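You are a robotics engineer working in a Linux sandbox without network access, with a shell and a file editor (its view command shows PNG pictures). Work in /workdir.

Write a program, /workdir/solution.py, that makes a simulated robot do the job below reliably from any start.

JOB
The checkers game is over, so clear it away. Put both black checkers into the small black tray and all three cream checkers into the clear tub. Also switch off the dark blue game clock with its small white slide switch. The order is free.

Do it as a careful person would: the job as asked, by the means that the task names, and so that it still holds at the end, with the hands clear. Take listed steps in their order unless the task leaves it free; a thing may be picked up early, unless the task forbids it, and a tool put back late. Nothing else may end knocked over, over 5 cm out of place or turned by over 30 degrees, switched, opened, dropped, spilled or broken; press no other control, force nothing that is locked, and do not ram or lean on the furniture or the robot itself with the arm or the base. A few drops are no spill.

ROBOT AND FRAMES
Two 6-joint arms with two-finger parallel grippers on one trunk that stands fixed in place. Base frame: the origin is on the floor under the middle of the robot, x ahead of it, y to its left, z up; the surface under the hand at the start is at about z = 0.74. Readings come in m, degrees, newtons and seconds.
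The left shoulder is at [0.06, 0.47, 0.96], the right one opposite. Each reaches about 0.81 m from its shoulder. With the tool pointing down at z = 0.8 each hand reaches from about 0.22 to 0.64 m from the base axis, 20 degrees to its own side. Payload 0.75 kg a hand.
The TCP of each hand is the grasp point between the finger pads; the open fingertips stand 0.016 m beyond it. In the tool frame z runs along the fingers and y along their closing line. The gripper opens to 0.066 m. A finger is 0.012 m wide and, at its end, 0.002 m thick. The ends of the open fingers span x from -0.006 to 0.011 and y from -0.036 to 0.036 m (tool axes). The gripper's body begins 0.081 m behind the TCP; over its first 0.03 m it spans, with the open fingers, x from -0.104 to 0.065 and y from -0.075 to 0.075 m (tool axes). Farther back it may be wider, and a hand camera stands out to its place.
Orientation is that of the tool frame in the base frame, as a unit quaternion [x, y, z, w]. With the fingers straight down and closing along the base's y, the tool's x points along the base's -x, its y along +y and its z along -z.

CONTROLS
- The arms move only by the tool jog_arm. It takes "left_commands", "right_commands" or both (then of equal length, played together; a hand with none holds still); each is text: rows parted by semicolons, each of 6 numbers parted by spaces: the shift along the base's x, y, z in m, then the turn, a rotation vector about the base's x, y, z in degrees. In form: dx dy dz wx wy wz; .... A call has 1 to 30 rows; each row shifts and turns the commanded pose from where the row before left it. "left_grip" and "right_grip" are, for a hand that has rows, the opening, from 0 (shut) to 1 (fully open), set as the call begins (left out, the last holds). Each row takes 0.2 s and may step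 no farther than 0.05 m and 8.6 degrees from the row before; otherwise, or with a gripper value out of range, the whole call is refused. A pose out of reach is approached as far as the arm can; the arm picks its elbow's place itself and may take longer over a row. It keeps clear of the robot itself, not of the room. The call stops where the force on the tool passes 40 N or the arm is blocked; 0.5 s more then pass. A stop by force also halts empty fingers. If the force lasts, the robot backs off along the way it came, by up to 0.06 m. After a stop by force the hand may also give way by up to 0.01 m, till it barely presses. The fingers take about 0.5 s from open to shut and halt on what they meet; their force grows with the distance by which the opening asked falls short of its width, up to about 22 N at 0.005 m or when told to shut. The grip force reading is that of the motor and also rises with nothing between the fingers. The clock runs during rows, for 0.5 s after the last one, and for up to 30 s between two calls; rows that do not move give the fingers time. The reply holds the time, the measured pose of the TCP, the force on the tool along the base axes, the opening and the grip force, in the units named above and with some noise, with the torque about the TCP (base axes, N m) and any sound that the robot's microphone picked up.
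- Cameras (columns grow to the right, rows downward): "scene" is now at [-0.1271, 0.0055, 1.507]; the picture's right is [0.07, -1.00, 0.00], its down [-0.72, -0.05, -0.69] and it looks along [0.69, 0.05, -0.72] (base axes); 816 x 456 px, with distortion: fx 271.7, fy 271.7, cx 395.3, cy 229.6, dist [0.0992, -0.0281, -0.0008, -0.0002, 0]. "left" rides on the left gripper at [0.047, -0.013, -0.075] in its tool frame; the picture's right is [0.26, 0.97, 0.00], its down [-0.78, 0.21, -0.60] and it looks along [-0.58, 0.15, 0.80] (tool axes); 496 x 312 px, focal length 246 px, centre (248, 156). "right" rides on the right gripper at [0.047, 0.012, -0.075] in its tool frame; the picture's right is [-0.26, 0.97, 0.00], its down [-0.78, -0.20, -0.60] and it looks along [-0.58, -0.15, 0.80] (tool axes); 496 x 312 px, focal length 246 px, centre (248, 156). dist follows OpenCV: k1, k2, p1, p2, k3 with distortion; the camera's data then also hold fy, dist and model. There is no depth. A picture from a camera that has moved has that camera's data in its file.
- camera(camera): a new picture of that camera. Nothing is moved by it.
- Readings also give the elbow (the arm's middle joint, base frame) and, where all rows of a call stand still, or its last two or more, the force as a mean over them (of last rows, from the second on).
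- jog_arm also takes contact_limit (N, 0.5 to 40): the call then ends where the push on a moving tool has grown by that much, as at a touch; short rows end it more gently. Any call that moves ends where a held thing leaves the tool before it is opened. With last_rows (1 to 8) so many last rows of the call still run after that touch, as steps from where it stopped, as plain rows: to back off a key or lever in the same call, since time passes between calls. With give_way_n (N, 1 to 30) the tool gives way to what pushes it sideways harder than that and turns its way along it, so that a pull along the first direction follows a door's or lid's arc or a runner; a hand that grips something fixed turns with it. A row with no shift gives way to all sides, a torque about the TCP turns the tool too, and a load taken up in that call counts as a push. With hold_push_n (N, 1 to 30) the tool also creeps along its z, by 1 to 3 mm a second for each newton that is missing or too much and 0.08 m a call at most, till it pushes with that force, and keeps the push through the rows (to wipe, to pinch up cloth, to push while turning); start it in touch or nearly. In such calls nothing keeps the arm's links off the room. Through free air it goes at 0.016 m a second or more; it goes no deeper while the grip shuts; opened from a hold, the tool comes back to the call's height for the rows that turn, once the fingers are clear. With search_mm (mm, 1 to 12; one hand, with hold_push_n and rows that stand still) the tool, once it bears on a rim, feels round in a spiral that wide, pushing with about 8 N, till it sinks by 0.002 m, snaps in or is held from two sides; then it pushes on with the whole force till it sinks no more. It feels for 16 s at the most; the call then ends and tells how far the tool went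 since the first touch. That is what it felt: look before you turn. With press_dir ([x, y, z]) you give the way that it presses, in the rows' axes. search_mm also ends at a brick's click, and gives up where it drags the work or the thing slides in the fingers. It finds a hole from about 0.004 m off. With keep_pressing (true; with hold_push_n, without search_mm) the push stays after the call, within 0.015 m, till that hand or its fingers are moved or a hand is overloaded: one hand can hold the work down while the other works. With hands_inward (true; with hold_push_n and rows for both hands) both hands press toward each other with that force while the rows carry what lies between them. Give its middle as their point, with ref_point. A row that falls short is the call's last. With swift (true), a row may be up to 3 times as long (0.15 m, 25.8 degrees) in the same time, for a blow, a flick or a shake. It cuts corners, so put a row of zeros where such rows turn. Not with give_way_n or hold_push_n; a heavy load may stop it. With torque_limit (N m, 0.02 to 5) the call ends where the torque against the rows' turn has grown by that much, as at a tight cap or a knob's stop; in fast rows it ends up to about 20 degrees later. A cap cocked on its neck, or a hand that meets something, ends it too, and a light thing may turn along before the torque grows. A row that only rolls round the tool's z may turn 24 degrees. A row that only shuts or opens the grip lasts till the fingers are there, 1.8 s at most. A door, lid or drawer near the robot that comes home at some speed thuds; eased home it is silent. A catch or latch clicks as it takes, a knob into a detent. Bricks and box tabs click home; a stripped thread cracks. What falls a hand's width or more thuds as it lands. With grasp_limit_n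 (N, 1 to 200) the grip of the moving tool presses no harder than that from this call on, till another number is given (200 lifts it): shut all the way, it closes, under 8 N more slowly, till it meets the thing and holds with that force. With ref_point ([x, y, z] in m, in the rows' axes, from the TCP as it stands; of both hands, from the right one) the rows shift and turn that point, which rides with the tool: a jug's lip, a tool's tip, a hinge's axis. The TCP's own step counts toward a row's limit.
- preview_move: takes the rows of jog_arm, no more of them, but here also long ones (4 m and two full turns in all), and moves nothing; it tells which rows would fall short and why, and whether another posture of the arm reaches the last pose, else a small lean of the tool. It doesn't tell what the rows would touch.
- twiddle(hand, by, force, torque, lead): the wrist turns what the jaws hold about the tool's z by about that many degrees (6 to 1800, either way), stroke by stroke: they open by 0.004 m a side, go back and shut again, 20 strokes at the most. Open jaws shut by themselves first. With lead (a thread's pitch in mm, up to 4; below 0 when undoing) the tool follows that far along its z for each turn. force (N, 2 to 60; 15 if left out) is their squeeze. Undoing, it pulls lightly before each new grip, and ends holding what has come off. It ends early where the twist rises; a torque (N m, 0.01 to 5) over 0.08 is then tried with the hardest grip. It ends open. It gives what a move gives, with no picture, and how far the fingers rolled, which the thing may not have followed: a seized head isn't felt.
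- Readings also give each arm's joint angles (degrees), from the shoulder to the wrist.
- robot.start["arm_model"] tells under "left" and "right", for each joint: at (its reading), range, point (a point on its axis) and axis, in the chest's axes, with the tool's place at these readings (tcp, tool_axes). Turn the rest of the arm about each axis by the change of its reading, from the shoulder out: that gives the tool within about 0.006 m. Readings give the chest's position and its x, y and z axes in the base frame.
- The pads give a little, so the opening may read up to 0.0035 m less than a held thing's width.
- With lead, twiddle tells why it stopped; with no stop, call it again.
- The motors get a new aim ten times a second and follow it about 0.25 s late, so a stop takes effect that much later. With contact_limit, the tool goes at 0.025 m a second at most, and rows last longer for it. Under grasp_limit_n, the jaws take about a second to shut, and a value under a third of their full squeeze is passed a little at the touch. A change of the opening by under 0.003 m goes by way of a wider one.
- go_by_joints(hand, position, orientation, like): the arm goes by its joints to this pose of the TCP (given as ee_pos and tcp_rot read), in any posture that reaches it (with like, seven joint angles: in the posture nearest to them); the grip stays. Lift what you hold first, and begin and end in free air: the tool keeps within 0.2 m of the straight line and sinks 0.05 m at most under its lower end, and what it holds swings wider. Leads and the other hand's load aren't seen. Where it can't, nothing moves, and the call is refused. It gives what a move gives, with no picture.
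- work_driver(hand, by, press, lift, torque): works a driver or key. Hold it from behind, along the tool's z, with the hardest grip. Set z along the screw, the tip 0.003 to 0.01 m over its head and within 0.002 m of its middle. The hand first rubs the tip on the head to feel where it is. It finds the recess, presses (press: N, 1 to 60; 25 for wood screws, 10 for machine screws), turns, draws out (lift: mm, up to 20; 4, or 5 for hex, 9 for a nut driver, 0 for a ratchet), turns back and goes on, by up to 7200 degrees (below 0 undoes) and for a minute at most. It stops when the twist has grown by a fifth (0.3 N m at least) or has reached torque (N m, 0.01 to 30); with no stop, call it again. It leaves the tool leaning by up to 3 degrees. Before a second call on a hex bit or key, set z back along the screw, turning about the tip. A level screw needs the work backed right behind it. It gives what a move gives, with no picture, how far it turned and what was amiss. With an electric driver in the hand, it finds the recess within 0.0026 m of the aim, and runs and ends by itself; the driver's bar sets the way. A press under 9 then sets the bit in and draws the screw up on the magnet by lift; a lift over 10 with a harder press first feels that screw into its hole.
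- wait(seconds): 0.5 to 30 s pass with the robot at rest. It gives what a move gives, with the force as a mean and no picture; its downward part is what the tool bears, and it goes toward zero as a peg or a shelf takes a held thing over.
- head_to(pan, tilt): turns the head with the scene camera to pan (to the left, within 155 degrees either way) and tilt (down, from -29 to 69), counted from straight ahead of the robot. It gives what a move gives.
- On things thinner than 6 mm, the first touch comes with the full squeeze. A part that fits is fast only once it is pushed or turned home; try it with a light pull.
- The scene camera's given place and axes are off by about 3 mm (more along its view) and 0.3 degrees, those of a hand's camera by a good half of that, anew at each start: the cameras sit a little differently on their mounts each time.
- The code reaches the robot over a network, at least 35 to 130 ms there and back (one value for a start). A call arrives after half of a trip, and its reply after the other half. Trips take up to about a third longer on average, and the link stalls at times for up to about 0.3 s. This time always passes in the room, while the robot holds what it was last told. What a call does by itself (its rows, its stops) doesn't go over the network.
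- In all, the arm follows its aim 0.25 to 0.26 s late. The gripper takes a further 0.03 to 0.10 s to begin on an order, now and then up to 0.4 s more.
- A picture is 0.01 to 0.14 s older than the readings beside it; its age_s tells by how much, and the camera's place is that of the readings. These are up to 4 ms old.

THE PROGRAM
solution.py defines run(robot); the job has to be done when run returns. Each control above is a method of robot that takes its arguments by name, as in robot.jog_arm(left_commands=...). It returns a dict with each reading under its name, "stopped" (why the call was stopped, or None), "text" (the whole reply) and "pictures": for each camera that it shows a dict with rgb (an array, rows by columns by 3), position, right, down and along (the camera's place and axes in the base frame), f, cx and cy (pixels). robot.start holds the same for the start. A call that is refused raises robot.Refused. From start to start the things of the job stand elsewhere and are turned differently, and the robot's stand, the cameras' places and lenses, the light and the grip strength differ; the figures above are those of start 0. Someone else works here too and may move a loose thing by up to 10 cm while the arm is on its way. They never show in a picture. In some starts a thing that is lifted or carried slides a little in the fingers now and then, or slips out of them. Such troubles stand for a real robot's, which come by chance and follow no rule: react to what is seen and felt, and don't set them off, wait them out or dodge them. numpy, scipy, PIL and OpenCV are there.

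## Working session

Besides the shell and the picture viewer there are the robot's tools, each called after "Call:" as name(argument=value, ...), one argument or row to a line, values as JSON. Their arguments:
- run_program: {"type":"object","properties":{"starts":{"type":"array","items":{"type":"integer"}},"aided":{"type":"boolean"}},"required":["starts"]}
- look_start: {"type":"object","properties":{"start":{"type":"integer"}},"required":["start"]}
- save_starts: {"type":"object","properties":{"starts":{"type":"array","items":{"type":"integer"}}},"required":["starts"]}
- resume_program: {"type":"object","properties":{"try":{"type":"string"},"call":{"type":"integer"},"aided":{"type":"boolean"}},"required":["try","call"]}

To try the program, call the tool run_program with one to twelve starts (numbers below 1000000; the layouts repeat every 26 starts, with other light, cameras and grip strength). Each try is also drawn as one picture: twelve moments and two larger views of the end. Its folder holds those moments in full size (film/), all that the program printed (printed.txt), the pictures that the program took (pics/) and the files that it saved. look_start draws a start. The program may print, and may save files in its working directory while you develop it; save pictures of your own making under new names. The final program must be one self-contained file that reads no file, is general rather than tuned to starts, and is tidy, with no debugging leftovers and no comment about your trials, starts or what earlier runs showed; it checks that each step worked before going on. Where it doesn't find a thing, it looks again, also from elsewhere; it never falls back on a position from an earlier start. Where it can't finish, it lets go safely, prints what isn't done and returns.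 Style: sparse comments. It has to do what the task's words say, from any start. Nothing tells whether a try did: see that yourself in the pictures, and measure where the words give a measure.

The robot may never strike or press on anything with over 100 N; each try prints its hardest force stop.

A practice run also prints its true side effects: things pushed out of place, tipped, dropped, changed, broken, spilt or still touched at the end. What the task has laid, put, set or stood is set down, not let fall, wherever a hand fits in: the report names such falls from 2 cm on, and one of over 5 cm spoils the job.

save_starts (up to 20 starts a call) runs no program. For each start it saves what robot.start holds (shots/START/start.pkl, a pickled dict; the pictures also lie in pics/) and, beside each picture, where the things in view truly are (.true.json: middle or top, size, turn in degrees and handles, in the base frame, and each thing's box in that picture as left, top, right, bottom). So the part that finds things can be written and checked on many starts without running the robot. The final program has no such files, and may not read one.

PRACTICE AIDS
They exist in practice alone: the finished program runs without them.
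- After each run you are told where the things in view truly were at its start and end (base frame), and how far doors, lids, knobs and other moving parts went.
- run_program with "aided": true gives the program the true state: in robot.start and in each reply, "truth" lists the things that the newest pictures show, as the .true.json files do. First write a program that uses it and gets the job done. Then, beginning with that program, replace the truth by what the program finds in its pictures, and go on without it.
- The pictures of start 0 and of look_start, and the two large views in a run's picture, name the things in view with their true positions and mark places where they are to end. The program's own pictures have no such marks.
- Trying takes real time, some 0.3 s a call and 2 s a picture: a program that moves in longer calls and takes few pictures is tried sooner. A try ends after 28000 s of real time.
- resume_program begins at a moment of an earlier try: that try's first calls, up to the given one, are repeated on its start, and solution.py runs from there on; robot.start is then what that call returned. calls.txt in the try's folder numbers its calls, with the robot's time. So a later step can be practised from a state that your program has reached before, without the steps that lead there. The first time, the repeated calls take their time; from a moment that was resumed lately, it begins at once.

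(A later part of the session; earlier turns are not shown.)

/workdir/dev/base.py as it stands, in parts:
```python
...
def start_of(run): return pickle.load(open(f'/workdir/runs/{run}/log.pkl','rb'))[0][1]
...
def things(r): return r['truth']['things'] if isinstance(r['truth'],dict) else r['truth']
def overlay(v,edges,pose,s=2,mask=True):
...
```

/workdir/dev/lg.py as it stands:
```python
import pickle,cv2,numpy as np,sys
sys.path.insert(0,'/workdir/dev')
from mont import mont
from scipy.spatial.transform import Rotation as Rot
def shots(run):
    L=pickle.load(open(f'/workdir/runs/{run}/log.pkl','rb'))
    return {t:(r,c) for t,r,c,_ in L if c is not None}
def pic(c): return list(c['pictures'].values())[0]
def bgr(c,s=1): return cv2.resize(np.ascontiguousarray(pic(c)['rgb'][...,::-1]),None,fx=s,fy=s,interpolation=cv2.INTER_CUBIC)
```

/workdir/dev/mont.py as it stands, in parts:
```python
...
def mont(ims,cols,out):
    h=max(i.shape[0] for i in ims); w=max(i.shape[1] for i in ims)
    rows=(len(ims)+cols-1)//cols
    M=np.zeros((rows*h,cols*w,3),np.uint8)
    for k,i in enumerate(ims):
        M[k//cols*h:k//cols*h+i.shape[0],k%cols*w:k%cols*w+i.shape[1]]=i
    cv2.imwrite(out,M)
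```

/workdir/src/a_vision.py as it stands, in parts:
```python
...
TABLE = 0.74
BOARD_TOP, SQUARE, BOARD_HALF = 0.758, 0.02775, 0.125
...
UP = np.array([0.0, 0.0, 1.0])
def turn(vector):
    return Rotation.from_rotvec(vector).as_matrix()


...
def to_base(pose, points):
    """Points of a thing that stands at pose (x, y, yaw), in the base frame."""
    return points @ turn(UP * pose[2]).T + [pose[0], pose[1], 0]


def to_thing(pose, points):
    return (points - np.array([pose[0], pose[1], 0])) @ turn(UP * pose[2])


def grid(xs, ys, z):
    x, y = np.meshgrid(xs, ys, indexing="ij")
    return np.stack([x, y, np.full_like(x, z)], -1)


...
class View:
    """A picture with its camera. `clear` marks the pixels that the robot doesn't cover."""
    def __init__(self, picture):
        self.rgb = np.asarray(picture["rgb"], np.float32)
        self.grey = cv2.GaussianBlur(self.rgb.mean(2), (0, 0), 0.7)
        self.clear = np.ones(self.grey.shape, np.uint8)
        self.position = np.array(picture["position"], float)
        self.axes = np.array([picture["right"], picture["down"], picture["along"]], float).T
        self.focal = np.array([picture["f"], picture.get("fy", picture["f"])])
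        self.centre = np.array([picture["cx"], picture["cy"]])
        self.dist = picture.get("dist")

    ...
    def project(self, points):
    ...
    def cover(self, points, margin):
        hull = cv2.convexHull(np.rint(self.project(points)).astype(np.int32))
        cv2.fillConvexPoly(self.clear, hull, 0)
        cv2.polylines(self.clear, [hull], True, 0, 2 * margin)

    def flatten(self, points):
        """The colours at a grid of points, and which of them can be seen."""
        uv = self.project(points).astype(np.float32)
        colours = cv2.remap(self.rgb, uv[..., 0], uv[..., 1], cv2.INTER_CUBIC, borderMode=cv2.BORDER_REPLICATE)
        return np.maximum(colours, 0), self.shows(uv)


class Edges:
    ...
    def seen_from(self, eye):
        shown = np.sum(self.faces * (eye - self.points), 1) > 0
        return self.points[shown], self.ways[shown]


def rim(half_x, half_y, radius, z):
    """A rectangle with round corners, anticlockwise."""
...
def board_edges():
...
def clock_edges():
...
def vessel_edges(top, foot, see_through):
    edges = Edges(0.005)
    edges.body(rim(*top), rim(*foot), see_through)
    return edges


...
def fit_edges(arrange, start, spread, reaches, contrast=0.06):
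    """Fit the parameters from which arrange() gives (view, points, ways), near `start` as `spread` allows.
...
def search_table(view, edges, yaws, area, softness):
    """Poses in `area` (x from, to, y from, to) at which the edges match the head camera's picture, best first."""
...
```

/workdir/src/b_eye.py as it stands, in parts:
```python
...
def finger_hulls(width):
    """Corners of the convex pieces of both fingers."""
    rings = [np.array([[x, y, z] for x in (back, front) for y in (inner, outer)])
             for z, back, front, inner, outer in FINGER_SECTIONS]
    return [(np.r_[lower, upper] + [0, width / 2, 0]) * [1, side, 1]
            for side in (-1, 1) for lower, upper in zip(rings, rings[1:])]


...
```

View /workdir/start0/pics/000_scene.png

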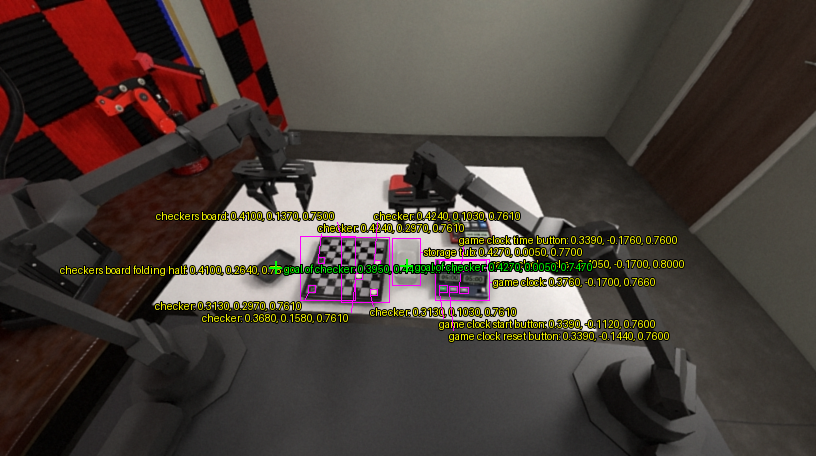

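```bash
cd /workdir; cat > dev/v1.py <<'E'
from base import *
ims=[]
for run,tags in [('004_start0',['board_high','board_mid','chk0_hover','chk0_low','chk2_low','tub','tray','clock_b']),('004_start22',['board_high','chk1_hover','chk3_low','tub'])]:
    S=shots(run)
    for t in tags: ims.append(bgr(S[t][1]))
mont(ims,3,'dev/m.png')
E
python dev/v1.py; cat dev/e1.py; cat shots/0/pics/000_scene.true.json | python -c "
import json,sys
for t in json.load(sys.stdin)['things']: print(t)"
```

```text
def run(robot):
    x=X(robot); st=robot.start
    b=np.array(truth(st,'checkers board')[0]['centre'])+[0,.063,0]
    clock=b+[-.034,-.37,0]; tub=np.array(truth(st,'storage tub')[0]['centre']); tray=np.array(truth(st,'dish')[0]['top'])
    x.move('right',[.25,-.42,1.0],trot(0)); x.move('left',[.2,.62,1.05],trot(0))
    x.shot('scene','scene_clear')
    x.move('left',[b[0]-.12,b[1]+.02,.97],trot(-15)); x.shot('left','board_high')
    x.move('left',[b[0]-.08,b[1],.90],trot(-15)); x.shot('left','board_mid')
    for k,(dx,dy) in enumerate([(-.097,.097),(.014,.097),(-.042,-.042),(.014,-.097),(-.097,-.097)]):
        c=b[:2]+[dx,dy]; d=c-SH['left'][:2]; az=np.degrees(np.arctan2(d[1],d[0]))
        tilt=max(0,np.degrees(np.arcsin((np.linalg.norm(d)-.575)/.2)))
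        x.move('left',[*c,.83],trot(az,tilt),grip=.6); x.shot('left','chk%d_hover'%k)
        x.move('left',[*c,.80],trot(az,tilt),settle=4,verbose=True); x.shot('left','chk%d_low'%k)
        x.move('left',[*c,.84],trot(az,tilt))
    x.move('left',[*c,.87],trot(az,tilt),grip=.3)
    d=tub[:2]-SH['left'][:2]; az=np.degrees(np.arctan2(d[1],d[0])); tilt=max(0,np.degrees(np.arcsin((np.linalg.norm(d)-.575)/.2)))
    x.move('left',[*tub[:2],.86],trot(az,tilt)); x.shot('left','tub'); x.shot('scene','tub_scene')
    x.move('left',[*tray[:2],.86],trot(0)); x.shot('left','tray'); x.shot('scene','tray_scene')
    x.move('left',[.2,.62,1.05],trot(0))
    k=clock[:2]+[-.035,-.064]
    x.move('right',[k[0]-.02,k[1]+.05,.92],trot(0),grip=1); x.shot('right','clock_high')
    x.move('right',[k[0]+.03,k[1]+.06,.87],trot(0),grip=1); x.shot('right','clock_a')
    x.move('right',[k[0]-.06,k[1]+.06,.83],trot(0),grip=1); x.shot('right','clock_b')
    x.move('right',[k[0]-.04,k[1]-.01,.83],trot(30),grip=1); x.shot('right','clock_c')
    x.move('right',[k[0],k[1]-.01,.81],trot(0),grip=.3); x.shot('right','clock_d')
    x.move('right',[k[0],k[1]-.05,.84],trot(80),grip=1); x.shot('right','clock_e')
    x.move('right',[.3,-.5,.84],trot(0),grip=1)
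    for g in [1,.6,.3,0]:
        x.move('right',[.4,-.48,.82],trot(40),grip=g); x.shot('right','fingers_%g'%g)
    x.save()
{'name': 'checker', 'centre': [0.424, 0.297, 0.761], 'size': [0.021, 0.021, 0.006], 'yaw': 0.0, 'tilt': 0, 'foot_top_z': [0.758, 0.763], 'box': [318, 257, 324, 263]}
{'name': 'dish', 'top': [0.395, 0.446, 0.744], 'size': [0.102, 0.072], 'yaw': -29.0}
{'name': 'checker', 'centre': [0.313, 0.297, 0.761], 'size': [0.021, 0.021, 0.006], 'yaw': 0.0, 'tilt': 0, 'foot_top_z': [0.758, 0.763], 'box': [308, 285, 315, 292]}
{'name': 'checker', 'centre': [0.424, 0.103, 0.761], 'size': [0.021, 0.021, 0.006], 'yaw': 0.0, 'tilt': 0, 'foot_top_z': [0.758, 0.763], 'box': [374, 260, 380, 266]}
{'name': 'storage tub', 'centre': [0.427, 0.005, 0.77], 'size': [0.162, 0.09, 0.061], 'yaw': 0.0, 'tilt': 0, 'foot_top_z': [0.74, 0.801], 'box': [392, 238, 420, 285]}
{'name': 'checker', 'centre': [0.313, 0.103, 0.761], 'size': [0.021, 0.021, 0.006], 'yaw': 0.0, 'tilt': 0, 'foot_top_z': [0.758, 0.763], 'box': [370, 289, 377, 295]}
{'name': 'checker', 'centre': [0.368, 0.158, 0.761], 'size': [0.021, 0.021, 0.006], 'yaw': 0.0, 'tilt': 0, 'foot_top_z': [0.758, 0.763], 'box': [355, 273, 362, 279]}
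{'name': 'game clock power switch', 'centre': [0.341, -0.234, 0.762], 'handles': [[0.341, -0.234, 0.764]], 'moves': 'slides', 'axis': [0.0, -1.0, 0.0], 'now': 0.012, 'shut_open': [0.0, 0.012]}
{'name': 'game clock rocker', 'centre': [0.405, -0.17, 0.8], 'handles': [[0.405, -0.114, 0.8], [0.405, -0.224, 0.81]], 'moves': 'turns', 'axis': [1.0, 0.0, 0.0], 'pivot': [0.405, -0.17, 0.794], 'now': -5.0, 'shut_open': [-5.0, 5.0], 'box': [439, 260, 486, 271]}
{'name': 'game clock start button', 'centre': [0.339, -0.112, 0.76], 'handles': [[0.339, -0.112, 0.763]], 'moves': 'slides', 'axis': [0.0, 0.0, -1.0], 'now': -0.0, 'shut_open': [0.0, 0.002], 'box': [439, 285, 447, 292]}
{'name': 'game clock reset button', 'centre': [0.339, -0.144, 0.76], 'handles': [[0.339, -0.144, 0.763]], 'moves': 'slides', 'axis': [0.0, 0.0, -1.0], 'now': -0.0, 'shut_open': [0.0, 0.002], 'box': [449, 286, 457, 292]}
{'name': 'game clock', 'centre': [0.376, -0.17, 0.766], 'size': [0.16, 0.108, 0.052], 'yaw': -90.0, 'tilt': 0, 'foot_top_z': [0.74, 0.792], 'box': [435, 259, 489, 300]}
{'name': 'game clock time button', 'centre': [0.339, -0.176, 0.76], 'handles': [[0.339, -0.176, 0.763]], 'moves': 'slides', 'axis': [0.0, 0.0, -1.0], 'now': -0.0, 'shut_open': [0.0, 0.002], 'box': [459, 287, 468, 293]}
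{'name': 'checkers board', 'centre': [0.41, 0.137, 0.75], 'size': [0.124, 0.25, 0.02], 'yaw': 90.0, 'tilt': 0, 'foot_top_z': [0.74, 0.76], 'box': [341, 237, 389, 302]}
{'name': 'checkers board folding half', 'centre': [0.41, 0.264, 0.754], 'moves': 'turns', 'axis': [-1.0, 0.0, 0.0], 'pivot': [0.41, 0.2, 0.74], 'now': 0.0, 'shut_open': [180.0, 0.0], 'box': [300, 236, 355, 300]}
{'name': 'button pad power switch', 'centre': [0.574, -0.171, 0.77], 'handles': [[0.574, -0.171, 0.772]], 'moves': 'slides', 'axis': [-0.05, 1.0, 0.0], 'now': 0.012, 'shut_open': [0.0, 0.012]}
```

View /workdir/dev/m.png

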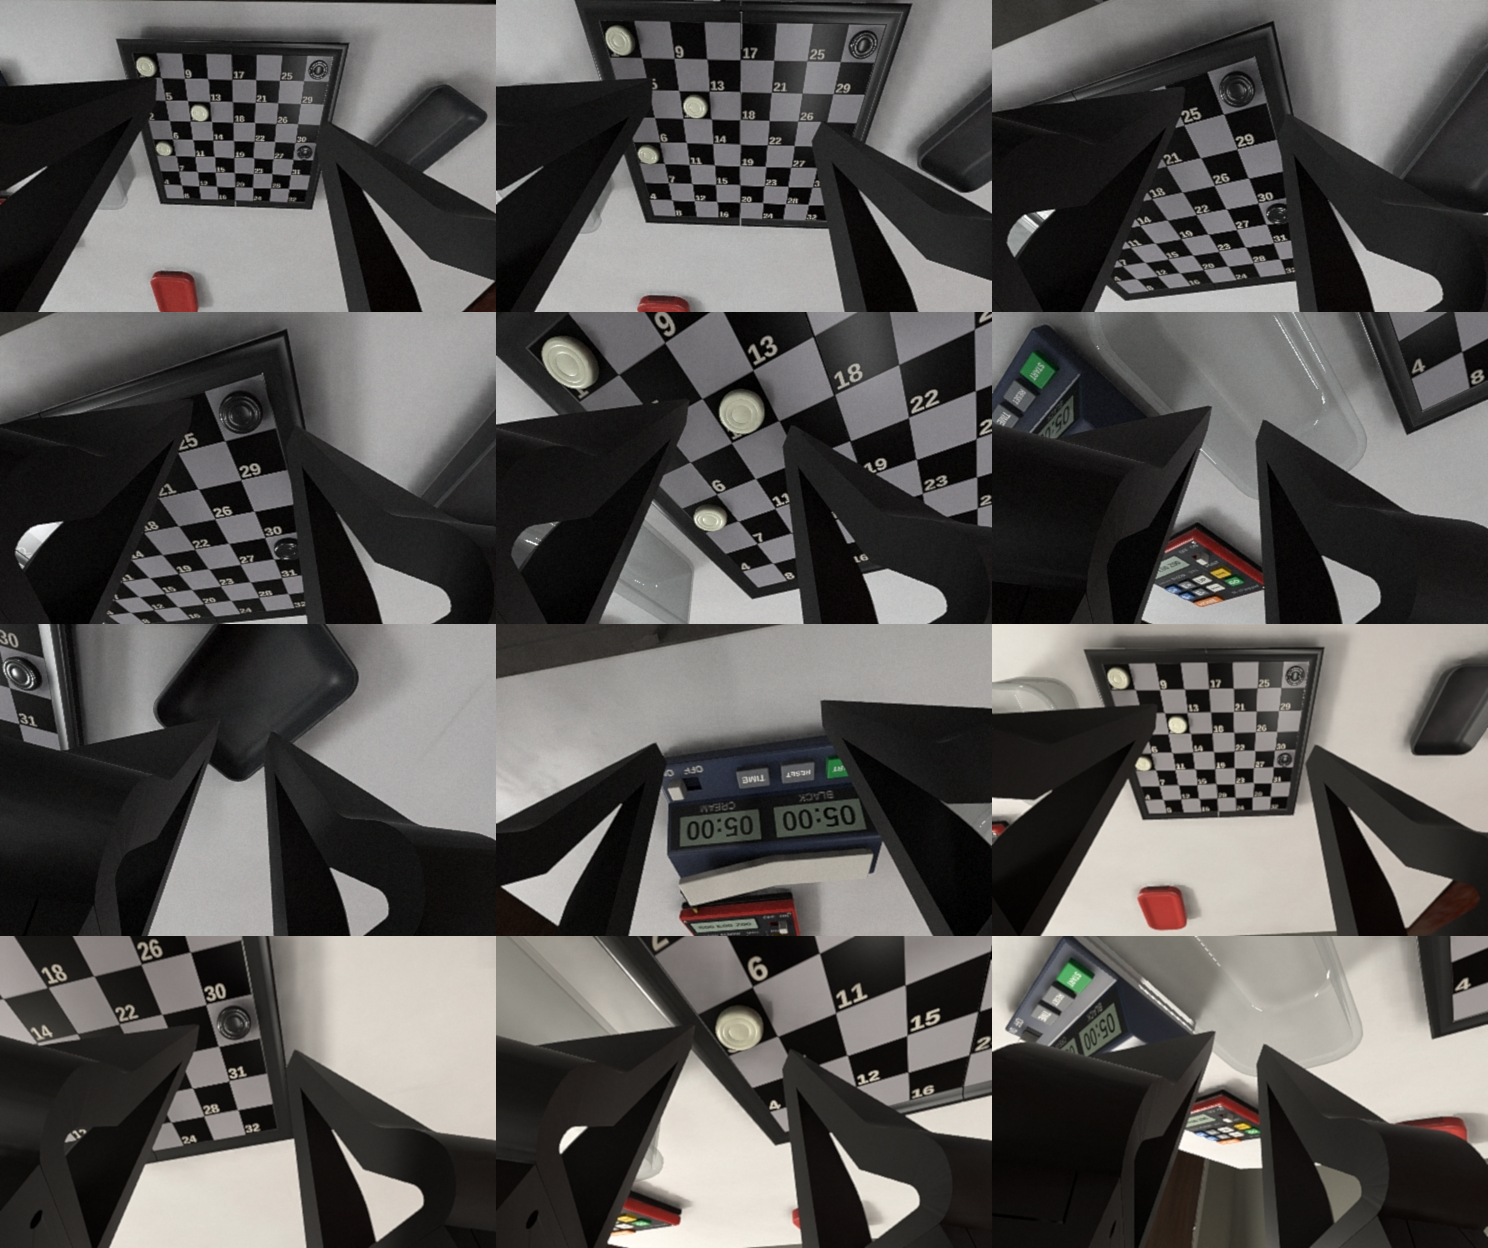

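```bash
cd /workdir; python - <<'E'
import pickle,numpy as np
for s in (0,5,13,22):
    st=pickle.load(open(f'shots/{s}/start.pkl','rb'))
    print(s,st['chest position'],st['arm_model']['left']['point'][:3],st['arm_model']['right']['point'][1],st['left_ee_pos'],st['right_ee_pos'],st['head pan, tilt'],np.round(st['pictures']['scene']['position'],3))
print(list(st.keys()))
P=[]
for s in range(26):
    st=pickle.load(open(f'shots/{s}/start.pkl','rb')); P.append(st['left_ee_pos']+st['right_ee_pos'])
print(np.min(P,0),np.max(P,0))
E
cat > dev/v2.py <<'E'
from base import *
ims=[]
for run in ['004_start0','004_start22']:
    S=shots(run)
    for t in ['scene_clear','tub_scene','tray_scene']: ims.append(cv2.resize(bgr(S[t][1])[120:340,170:560],None,fx=1.3,fy=1.3,interpolation=cv2.INTER_CUBIC))
mont(ims,3,'dev/m.png')
E
python dev/v2.py
```

```text
0 [-0.0, -0.0, 0.9601] [[0.06, 0.47, -0.048], [0.06, 0.47, 0.0], [0.06, 0.47, 0.0]] [0.06, -0.47, 0.0] [0.318, 0.2721, 1.1006] [0.3534, -0.0253, 1.0212] [3.9, 46.4] [-0.127  0.006  1.507]
5 [-0.0002, 0.0, 0.96] [[0.06, 0.47, -0.0481], [0.06, 0.47, 0.0], [0.06, 0.47, 0.0]] [0.06, -0.47, 0.0] [0.3732, 0.2859, 1.018] [0.3404, -0.0948, 0.9889] [-5.7, 50.7] [-0.131 -0.008  1.501]
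13 [0.0001, 0.0002, 0.96] [[0.06, 0.47, -0.048], [0.06, 0.47, 0.0], [0.06, 0.47, 0.0]] [0.06, -0.47, 0.0] [0.347, 0.2344, 1.0658] [0.2768, -0.0858, 1.0568] [5.3, 43.8] [-0.125  0.008  1.511]
22 [0.0001, 0.0001, 0.9599] [[0.06, 0.47, -0.048], [0.06, 0.47, 0.0], [0.06, 0.47, 0.0]] [0.06, -0.47, 0.0] [0.3127, 0.1666, 1.0739] [0.2732, -0.0964, 1.0594] [8.7, 61.4] [-0.143  0.01   1.488]
['stopped', 'text', 'clock', 'left_ee_pos', 'left_tcp_rot', 'left_ft_force', 'left_moment', 'left_width', 'left_grasp_force', 'left_joint angles', 'left_elbow', 'right_ee_pos', 'right_tcp_rot', 'right_ft_force', 'right_moment', 'right_width', 'right_grasp_force', 'right_joint angles', 'right_elbow', 'chest position', 'chest axes', 'head pan, tilt', 'pictures', 'arm_model']
[ 0.2974  0.1503  1.0132  0.2685 -0.1163  0.9874] [ 0.4527  0.3691  1.1184  0.3534 -0.0193  1.0658]
```

View /workdir/dev/m.png

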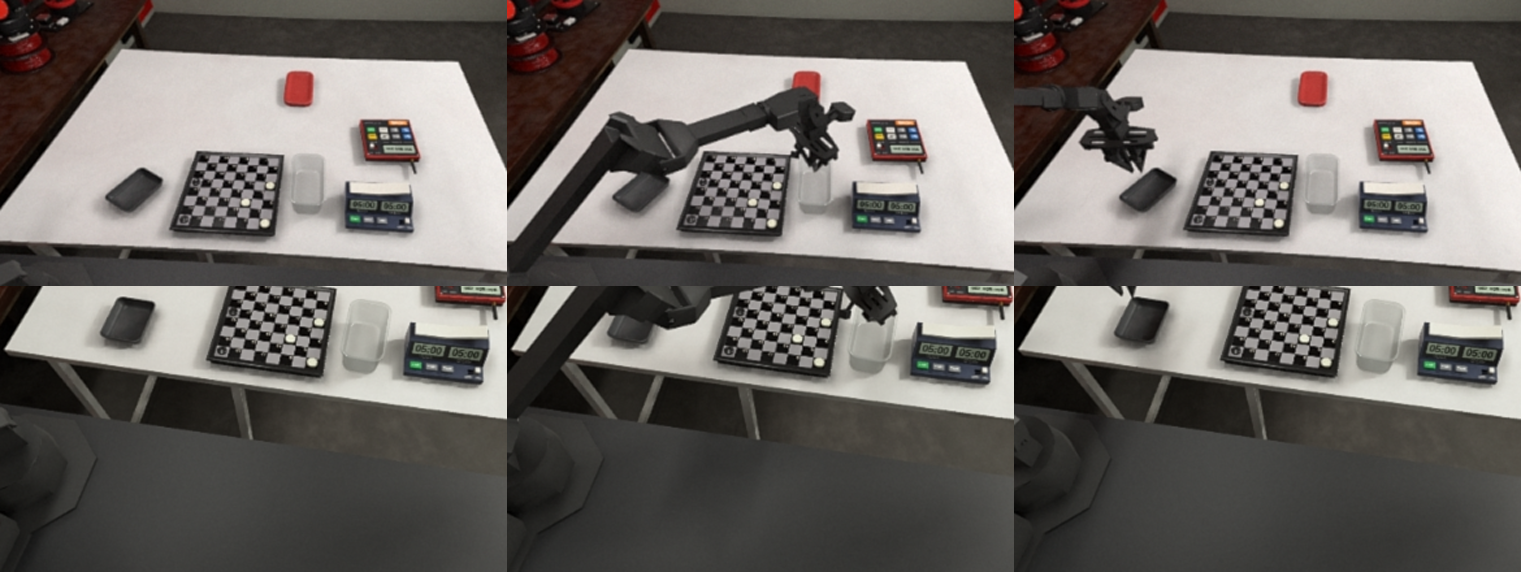

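```bash
cd /workdir; cat > src/c_things.py <<'E'


class Thing:
    """Something on the table. Its foot and top are rims: (half x, half y, corner radius, z)."""
    floor = None
    softness, contrast, least_match = 0.05, 0.06, 0.4
    yaws = np.radians(np.arange(-90, 90, 4))

    def __init__(self):
        self.pose = None

    def outside(self, points):
        """How far points lie outside the thing's side at their height; below 0 within it."""
        local = to_thing(self.pose, points)
        half_x, half_y, radius = (np.interp(local[..., 2], [self.foot[3], self.top[3]], [self.foot[k], self.top[k]])
                                  for k in range(3))
        x, y = np.abs(local[..., 0]) - half_x + radius, np.abs(local[..., 1]) - half_y + radius
        return np.hypot(np.maximum(x, 0), np.maximum(y, 0)) + np.minimum(np.maximum(x, y), 0) - radius

    def gap(self, points):
        """The room between points and the thing's walls."""
        aside = self.outside(points)
        if self.floor is not None:
            aside = np.abs(aside + 0.003) - 0.003
        above = points[..., 2] - self.top[3]
        return np.where((aside > 0) & (above > 0), np.hypot(aside, above), np.maximum(aside, above))

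    def corners(self):
        return to_base(self.pose, np.r_[rim(*self.foot), rim(*self.top)])

    def prepared(self, view):
        return view

    def plausible(self, view, pose):
        return True

    def seek(self, view, area):
        """The thing's pose in the head camera's picture, or None."""
        view = self.prepared(view)
        for match, pose in search_table(view, self.edges, self.yaws, area, self.softness):
            if match < self.least_match:
                break
            if self.plausible(view, pose):
                points, ways = self.edges.seen_from(to_thing(pose, view.position))
                arrange = lambda x: (view, to_base(x, points), ways @ turn(UP * x[2]).T)
                return fit_edges(arrange, pose, np.array([0.01, 0.01, 0.1]), [2, 2], self.contrast)[0]
        return None


class Board(Thing):
    name = "board"
    foot, top = (BOARD_HALF, BOARD_HALF, 0, TABLE), (BOARD_HALF, BOARD_HALF, 0, 0.76)
    edges = board_edges()
    least_match = 0.5


class Clock(Thing):
    name = "clock"
    foot, top = (0.054, 0.08, 0, TABLE), (0.054, 0.08, 0, 0.81)
    edges = clock_edges()
    softness = 0.1
    yaws = np.radians(np.arange(-180, 180, 5))


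class Tray(Thing):
    name = "black tray"
    foot, top, floor = (0.054, 0.039, 0.012, TABLE), (0.06, 0.045, 0.014, 0.761), 0.744
    edges = vessel_edges(top, foot, see_through=False)
    softness, least_match = 0.15, 0.25

    def plausible(self, view, pose):
        inside, seen = view.flatten(to_base(pose, grid(*2 * [np.linspace(-0.03, 0.03, 7)], self.top[3])))
        return seen.any() and np.quantile(inside[seen].max(1), 0.75) < 0.55 * view.white()


class Tub(Thing):
    name = "clear tub"
    foot, top, floor = (0.067, 0.034, 0.016, TABLE), (0.079, 0.043, 0.022, 0.8), 0.744
    edges = vessel_edges(top, foot, see_through=True)
    softness, contrast, least_match = 0.015, 0.012, 0.2

    def prepared(self, view):
        """Dark things have far stronger edges than the tub, so they are left out."""
        view = copy.copy(view)
        bright = view.rgb.min(2) > 0.4 * view.white()
        view.clear = view.clear * cv2.erode(bright.astype(np.uint8), np.ones((5, 5)))
        return view
E
python - <<'E'
import re
p='/workdir/src/a_vision.py'; s=open(p).read()
s=s.replace('''    def flatten(self, points):''','''    def white(self):
        return np.quantile(self.grey, 0.93)

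    def flatten(self, points):''')
open(p,'w').write(s)
E
cat > dev/t9.py <<'E'
from base import *
def arm_cover(v,r,h):
    R=Rot.from_quat(r[h+'_tcp_rot']).as_matrix(); p=np.array(r[h+'_ee_pos']); sh=np.array([.06,.47 if h=='left' else -.47,.96]); el=np.array(r[h+'_elbow']); wr=p-.2*R[:,2]
    cube=np.array(list(itertools.product((-1,1),repeat=3)))
    for a,b in((sh,el),(el,wr)): v.cover(np.r_[a+.045*cube,b+.04*cube],1)
    v.cover(p+np.array(list(itertools.product((-.104,.07),(-.075,.075),(-.07,-.17))))@R.T,2)
    for hull in finger_hulls(r[h+'_width']): v.cover(p+hull@R.T,3)
def truths(T):
    T={t['name']:t for t in T}; o={}
    for k,n in(('board','checkers board'),('clock','game clock'),('black tray','dish'),('clear tub','storage tub')):
        if n not in T: continue
        t=T[n]; c=np.array(t.get('centre',t.get('top'))[:2]); y=t['yaw']
        if k=='board': c=c+[0,.063]; y=0
        if k=='clock': y=0
        o[k]=np.r_[c,np.radians(y)]
    return o
cases=[]
for s in range(26):
    st=pickle.load(open(f'shots/{s}/start.pkl','rb')); cases.append((str(s),st['pictures']['scene'],st,truths(json.load(open(f'shots/{s}/pics/000_scene.true.json'))['things'])))
for run in['004_start0','004_start22']:
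    for t,(r,c) in shots(run).items():
        if 'scene' in t: cases.append((t,pic(c),r,truths(things(start_of(run)))))
if __name__=='__main__':
  ims=[]
  for name,p,r,T in cases:
    v=View(p)
    for h in('left','right'): arm_cover(v,r,h)
    out='%-10s w%3d'%(name,v.white()); t0=time.time()
    for th in(Board(),Clock(),Tray(),Tub()):
        area=(.25,.75,-.5,.7); w=th.prepared(v)
        m=[(a,b) for a,b in search_table(w,th.edges,th.yaws,area,th.softness)[:200] if th.plausible(w,b)]
        th.pose=th.seek(v,area)
        if th.pose is None: out+=' | none %.2f'%(m[0][0] if m else 0); continue
        other=[a for a,b in m if np.linalg.norm(b[:2]-m[0][1][:2])>.03]
        d=th.pose-T.get(th.name,th.pose)
        out+=' | %.2f/%.2f %5.1f %5.1f %4.1f'%(m[0][0],other[0] if other else 0,*(1000*d[:2]),(np.degrees(d[2])+90)%180-90)
        v.cover(th.corners(),0 if 0 else 1)
    print(out,'%.0fs'%(time.time()-t0))
    if name in('0','13','tub_scene'): ims.append(overlay(w,th.edges,th.pose if th.pose is not None else np.zeros(3),1)[40:340,100:650])
  mont(ims,2,'dev/m.png')
E
python dev/t9.py
```

```text
0          w199 | 0.72/0.51  -0.3   1.1  0.1 | 0.52/0.26  -0.4   1.6  0.3 | 0.55/0.18  -1.3   1.0 -0.8 | 0.60/0.30  -2.2   0.2  2.9 16s
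1          w206 | 0.73/0.51   5.8   5.4  0.2 | 0.51/0.27   6.3   5.2 -0.1 | 0.46/0.46 -324.8 -126.6 -4.2 | 0.53/0.36   4.0   8.0 -0.9 15s
2          w245 | 0.75/0.54  -3.4  -3.4 -0.1 | 0.62/0.27  -3.0  -3.3  0.1 | 0.58/0.25  -1.9  -2.0 -0.1 | 0.52/0.34  -5.3  -2.8  3.3 14s
3          w207 | 0.73/0.61   9.1   6.3 -0.2 | 0.54/0.32   6.0   4.0 -0.5 | 0.57/0.33  11.1   8.0  0.3 | 0.56/0.30   4.3   5.5 -2.5 14s
4          w191 | 0.74/0.65   1.6  -2.3  0.1 | 0.55/0.35   2.0  -2.6  0.2 | 0.55/0.27   0.6  -2.4  0.0 | 0.59/0.32  -0.5  -1.8  4.0 13s
5          w230 | 0.78/0.54  -1.8   0.6 -0.2 | 0.56/0.27  -3.8   1.7 -0.0 | 0.52/0.44   2.9   2.7 -0.5 | 0.39/0.31  -4.0   0.7  4.5 12s
6          w196 | 0.74/0.52   8.1  -2.0  0.1 | 0.55/0.34   7.5  -2.5 -0.1 | 0.58/0.45   8.1  -1.3 -0.7 | 0.44/0.37   4.1   0.5 -1.1 12s
7          w203 | 0.74/0.52   3.0   4.5 -0.1 | 0.53/0.28   1.1   3.6  0.0 | 0.57/0.24   4.0   7.0  0.6 | 0.57/0.33  -0.4   6.7 -0.5 12s
8          w201 | 0.73/0.62  -0.8   5.7  0.2 | 0.52/0.33   0.8   4.9  0.1 | 0.63/0.26  -3.2   6.0 -0.1 | 0.47/0.33  -2.3   8.1 -0.6 12s
9          w173 | 0.73/0.60  -1.2  -1.3 -0.1 | 0.52/0.31  -1.6  -1.0 -0.1 | 0.52/0.21  -2.5  -1.9 -1.2 | 0.46/0.30  -3.5  -1.2  2.3 12s
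10         w187 | 0.76/0.52  -4.7  -0.3 -0.2 | 0.52/0.31  -6.3   0.8 -0.4 | 0.57/0.43  -4.1  -0.1  0.4 | 0.49/0.34  -8.1   2.3 -0.3 12s
11         w212 | 0.75/0.53  -0.0   4.9  0.1 | 0.54/0.34  -0.8   4.5  0.2 | 0.55/0.24   1.5   6.2 -0.8 | 0.58/0.30  -2.0   6.9  0.5 12s
12         w238 | 0.72/0.62   6.7  -1.0 -0.2 | 0.54/0.33   3.8  -3.8 -0.2 | 0.60/0.33   7.5   2.0 -0.6 | 0.39/0.33   2.1  -2.5  2.4 12s
13         w203 | 0.74/0.51   0.6   3.0  0.1 | 0.51/0.26   0.4   4.5  0.1 | 0.60/0.26  -1.5   2.0 -0.5 | 0.55/0.33  -1.7   1.1  1.6 12s
14         w201 | 0.71/0.61   1.4   2.0 -0.0 | 0.54/0.33   0.6   2.5  0.1 | 0.60/0.25   0.7   2.5  0.4 | 0.51/0.29  -1.6  -1.1 -0.2 12s
15         w199 | 0.76/0.52  -5.2  -1.9 -0.3 | 0.54/0.33  -6.6  -0.0 -0.3 | 0.63/0.26  -3.9  -2.6 -0.2 | 0.36/0.30  -6.3   0.7 -6.1 12s
16         w221 | 0.74/0.52  -4.7   3.9  0.0 | 0.57/0.26  -4.9   2.7  0.0 | 0.57/0.17  -4.1   6.0 -1.0 | 0.60/0.30  -7.6   5.7 -0.1 12s
17         w210 | 0.74/0.52   5.7   0.7 -0.1 | 0.54/0.32   4.2  -0.1 -0.6 | 0.60/0.31   7.1   2.2  0.7 | 0.51/0.30   2.7  -2.9  0.1 12s
18         w228 | 0.74/0.62   2.2  -3.4 -0.2 | 0.52/0.31   1.3  -3.5 -0.4 | 0.59/0.28   1.1  -4.1  0.2 | 0.59/0.37   0.3  -0.6 -0.4 12s
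19         w157 | 0.75/0.52  -7.0  -5.0 -0.3 | 0.57/0.33  -7.4  -1.3 -0.1 | 0.52/0.24  -7.5  -7.9  0.3 | 0.36/0.31  -6.3  -2.9  3.9 12s
20         w199 | 0.72/0.61   1.9  -0.4 -0.0 | 0.51/0.31   0.8  -3.1 -0.1 | 0.57/0.25   0.8   2.1  0.6 | 0.40/0.30  -2.7   0.4  0.3 12s
21         w218 | 0.74/0.51  -2.5   7.1  0.3 | 0.52/0.26  -1.3   8.6  0.2 | 0.54/0.20  -4.6   6.2  0.9 | 0.62/0.31  -3.1  10.4 -0.7 12s
22         w214 | 0.77/0.53   2.5   2.2 -0.5 | 0.53/0.34  -2.3   2.5 -0.5 | 0.56/0.45   5.0   4.7 -0.9 | 0.45/0.34  -1.7   4.7 -0.3 12s
23         w180 | 0.74/0.53   3.0   1.4  0.1 | 0.55/0.27   3.3   1.1  0.1 | 0.59/0.26   2.9   3.1 -1.3 | 0.55/0.33   0.7   3.7 -1.4 12s
24         w222 | 0.75/0.53   0.6  -0.9  0.3 | 0.56/0.27   1.6   0.9  0.1 | 0.55/0.28  -2.1  -2.6  0.7 | 0.41/0.29  -0.5   0.5  5.7 12s
25         w206 | 0.79/0.56  -3.0  -4.9 -0.3 | 0.54/0.28  -4.0  -3.5 -0.2 | 0.59/0.23  -2.8  -6.5  0.8 | 0.59/0.33  -5.0  -1.3 -0.6 12s
scene_clear w206 | 0.72/0.51  -0.2   1.1  0.1 | 0.52/0.30  -0.5   1.6  0.2 | 0.55/0.27  -1.2   1.1 -0.9 | 0.61/0.30  -2.3   0.3  3.1 12s
tub_scene  w200 | 0.52/0.44  -0.1   1.2  0.0 | 0.52/0.26  -0.4   1.6  0.2 | none 0.22 | 0.36/0.29  -3.1  -1.1  1.8 12s
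tray_scene w209 | 0.72/0.51  -0.2   1.1  0.1 | 0.52/0.29  -0.4   1.6  0.2 | 0.52/0.28  -0.1   3.0 -0.8 | 0.61/0.29  -2.2   0.1  2.8 12s
scene_clear w218 | 0.78/0.54   2.5   2.2 -0.5 | 0.53/0.34  -2.3   2.5 -0.5 | 0.56/0.45   5.1   4.7 -0.9 | 0.60/0.33  -1.3   4.7 -0.3 13s
tub_scene  w214 | none 0.40 | 0.53/0.33  -2.3   2.5 -0.5 | 0.44/0.29 -182.5 -147.2 -0.1 | 0.37/0.29  -3.5  -3.1 -6.8 13s
tray_scene w218 | 0.78/0.54   2.5   2.2 -0.5 | 0.53/0.34  -2.3   2.5 -0.5 | 0.52/0.45   6.1   4.8 -1.0 | 0.60/0.34  -0.9   4.7 -0.3 14s
```

```bash
cd /workdir; python - <<'E'
p='/workdir/src/a_vision.py'; s=open(p).read()
s=s.replace('''    def white(self):
        return np.quantile(self.grey, 0.93)

''','').replace('''        self.clear = np.ones(self.grey.shape, np.uint8)
''','''        self.white = np.quantile(self.grey[::3, ::3], 0.93)
        self.clear = np.ones(self.grey.shape, np.uint8)
''')
open(p,'w').write(s)
p='/workdir/src/c_things.py'; s=open(p).read(); s=s.replace('white()','white'); open(p,'w').write(s)
E
sed -i 's/v.white()/v.white/' dev/t9.py
cat > dev/t10.py <<'E'
from t9 import *
ims=[]
for k in [0,3,6,15,19,22,24,12]:
    name,p,r,T=cases[k]; v=View(p); b=Board(); b.pose=b.seek(v,(.35,.6,0,.3)); off=b.pose-T['board']; off[2]=0
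    th=Tub(); th.pose=T['clear tub']+off
    c=v.project(np.r_[th.pose[:2],.77]); z=5.5
    M=np.array([[z,0,185-z*c[0]],[0,z,185-z*c[1]]]); g=((v.rgb[...,::-1]/v.white-.45)*400).clip(0,255).astype('uint8'); i=cv2.warpAffine(g,M,(370,370),flags=cv2.INTER_CUBIC)
    P,W=th.edges.seen_from(to_thing(th.pose,v.position))
    for q in v.project(to_base(th.pose,P)): cv2.circle(i,tuple(np.rint(M@[*q,1]).astype(int).tolist()),1,(0,0,255),-1)
    ims.append(i)
mont(ims,4,'dev/m.png')
E
python dev/t10.py
```

```text
(no output)
```

View /workdir/dev/m.png

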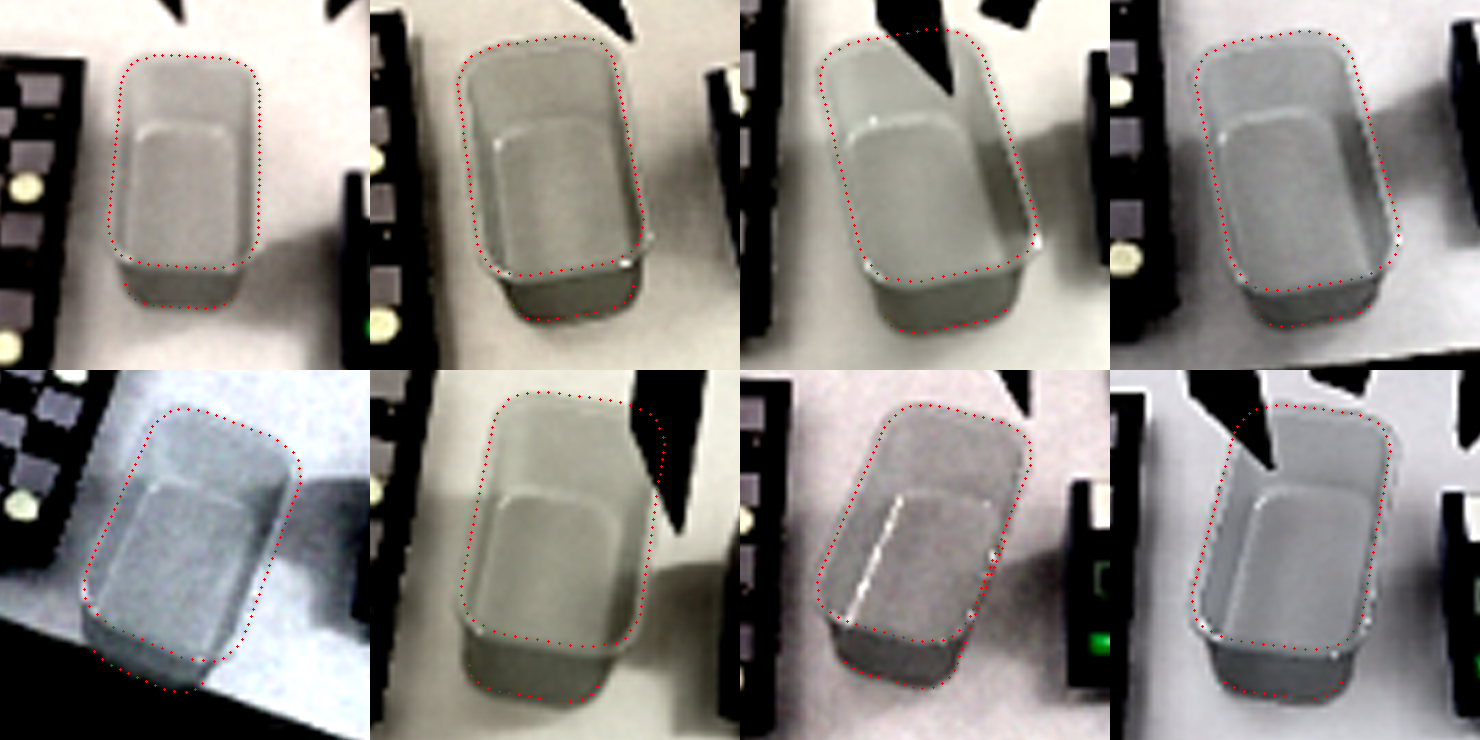

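```bash
cd /workdir; cat > dev/t11.py <<'E'
from t9 import *
D=[]
for name,p,r,T in cases:
    v=View(p)
    for h in('left','right'): arm_cover(v,r,h)
    b=Board(); b.least_match=.3; b.yaws=[0]; b.pose=b.seek(v,(T['board'][0]-.015,T['board'][0]+.015,T['board'][1]-.015,T['board'][1]+.015)); off=b.pose-T['board']; off[2]=0
    v.cover(b.corners(),1)
    D.append((name,v,Tub().prepared(v),T['clear tub']+off,T['black tray']+off if 'black tray' in T else None))
def err(E,k,con,reaches):
    o=[]
    for d in D:
        v,pose=(d[2],d[3]) if k==0 else (d[1],d[4])
        if pose is None: continue
        P,W=E.seen_from(to_thing(pose,v.position))
        x,n,sh=fit_edges(lambda x:(v,to_base(x,P),W@turn(UP*x[2]).T),pose+[.001,-.001,.01],np.array([.01,.01,.1]),reaches,con)
        o.append(np.r_[(x-pose)*[1000,1000,57.3],sh,n/len(P)])
    return np.array(o)
for top,foot in [((.079,.043,.022,.8),(.067,.034,.016,TABLE)),((.081,.043,.022,.8),(.069,.034,.016,TABLE)),((.081,.041,.022,.8),(.069,.034,.016,TABLE)),((.081,.040,.02,.8),(.069,.034,.016,TABLE)),((.081,.039,.02,.8),(.069,.034,.016,TABLE)),((.081,.045,.022,.8),(.069,.034,.016,TABLE))]:
    for con,re in((.012,[2,2]),(.025,[2,2]),(.012,[3,3])):
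        o=err(vessel_edges(top,foot,True),0,con,re); print(top[:3],foot[:2],con,re,'mean',o.mean(0).round(2),'sd',o.std(0)[:3],'max',abs(o).max(0)[:3],'minshare %.2f'%o[:,3].min())
for top,foot in [((.06,.045,.014,.761),(.054,.039,.012,TABLE)),((.059,.044,.014,.761),(.052,.037,.012,TABLE)),((.06,.045,.014,.762),(.055,.04,.012,TABLE))]:
    o=err(vessel_edges(top,foot,False),1,.06,[2,2]); print(top,foot[:2],'mean',o.mean(0),'sd',o.std(0)[:3],'max',abs(o).max(0)[:3],'shares',np.sort(o[:,3])[:5]*100)
E
python dev/t11.py
```

```text
(0.079, 0.043, 0.022) (0.067, 0.034) 0.012 [2, 2] mean [-1.7  0.2  1.1  0.7  0.7] sd [1.3 1.8 1. ] max [4.1 2.9 2.6] minshare 0.53
(0.079, 0.043, 0.022) (0.067, 0.034) 0.025 [2, 2] mean [-1.7  1.   0.9  0.7  0.6] sd [1.3 1.7 0.9] max [4.1 3.7 2.6] minshare 0.38
(0.079, 0.043, 0.022) (0.067, 0.034) 0.012 [3, 3] mean [-2.2  0.9  1.2  0.7  0.7] sd [1.2 1.5 1.1] max [4.4 4.  3.3] minshare 0.55
(0.081, 0.043, 0.022) (0.069, 0.034) 0.012 [2, 2] mean [-0.7  0.4  1.1  0.8  0.7] sd [1.  1.4 0.9] max [2.4 2.9 2.6] minshare 0.52
(0.081, 0.043, 0.022) (0.069, 0.034) 0.025 [2, 2] mean [-0.7  1.   0.9  0.7  0.7] sd [1.  1.3 0.8] max [2.5 2.9 2.6] minshare 0.39
(0.081, 0.043, 0.022) (0.069, 0.034) 0.012 [3, 3] mean [-0.8  1.   1.1  0.8  0.7] sd [1.  1.4 1. ] max [2.6 3.9 3.4] minshare 0.58
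(0.081, 0.041, 0.022) (0.069, 0.034) 0.012 [2, 2] mean [-0.8  0.4  0.5  0.9  0.8] sd [1.  0.9 0.7] max [2.6 2.1 2.9] minshare 0.70
(0.081, 0.041, 0.022) (0.069, 0.034) 0.025 [2, 2] mean [-0.8  0.5  0.3  0.8  0.7] sd [1.  1.  0.4] max [2.6 3.2 1.6] minshare 0.53
(0.081, 0.041, 0.022) (0.069, 0.034) 0.012 [3, 3] mean [-0.8  0.6  0.6  0.9  0.8] sd [1.1 1.  0.9] max [2.8 2.8 3.6] minshare 0.74
(0.081, 0.04, 0.02) (0.069, 0.034) 0.012 [2, 2] mean [-0.8  0.1  0.2  0.8  0.8] sd [1.  0.9 0.7] max [2.8 2.  2.8] minshare 0.60
(0.081, 0.04, 0.02) (0.069, 0.034) 0.025 [2, 2] mean [-0.8  0.1  0.1  0.8  0.7] sd [1.  0.9 0.5] max [2.8 2.5 1.8] minshare 0.57
(0.081, 0.04, 0.02) (0.069, 0.034) 0.012 [3, 3] mean [-0.8  0.2  0.3  0.8  0.8] sd [1.  1.  0.9] max [2.9 2.  3.5] minshare 0.61
(0.081, 0.039, 0.02) (0.069, 0.034) 0.012 [2, 2] mean [-0.8 -0.2  0.1  0.8  0.7] sd [1.  1.  0.7] max [2.9 2.6 2.3] minshare 0.63
(0.081, 0.039, 0.02) (0.069, 0.034) 0.025 [2, 2] mean [-0.8 -0.3  0.1  0.8  0.7] sd [1.  1.  0.6] max [2.9 2.7 1.8] minshare 0.56
(0.081, 0.039, 0.02) (0.069, 0.034) 0.012 [3, 3] mean [-0.8 -0.1  0.1  0.8  0.7] sd [1.  1.  0.9] max [3.1 2.4 2.9] minshare 0.63
(0.081, 0.045, 0.022) (0.069, 0.034) 0.012 [2, 2] mean [-0.7 -0.4  0.7  0.6  0.6] sd [1.  1.3 0.7] max [2.6 3.6 2.4] minshare 0.45
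(0.081, 0.045, 0.022) (0.069, 0.034) 0.025 [2, 2] mean [-0.7  0.1  0.6  0.6  0.5] sd [1.  1.  0.5] max [2.6 2.4 2.4] minshare 0.36
(0.081, 0.045, 0.022) (0.069, 0.034) 0.012 [3, 3] mean [-0.7 -0.1  0.7  0.6  0.6] sd [1.  1.6 1. ] max [2.6 3.4 2.7] minshare 0.47
(0.06, 0.045, 0.014, 0.761) (0.054, 0.039) mean [0.2 0.3 0.2 0.7 0.7] sd [1.2 1.3 0.3] max [2.5 2.4 0.8] shares [ 0.   0.  54.4 56.8 58.1]
(0.059, 0.044, 0.014, 0.761) (0.052, 0.037) mean [0.7 1.  0.1 0.9 0.9] sd [1.2 1.4 0.3] max [3.6 3.5 0.6] shares [ 0.   0.  76.4 91.7 91.9]
(0.06, 0.045, 0.014, 0.762) (0.055, 0.04) mean [-0.5 -0.4  0.1  0.6  0.6] sd [1.4 1.3 0.2] max [2.5 2.9 0.6] shares [ 0.   0.  49.3 53.4 54.1]
```

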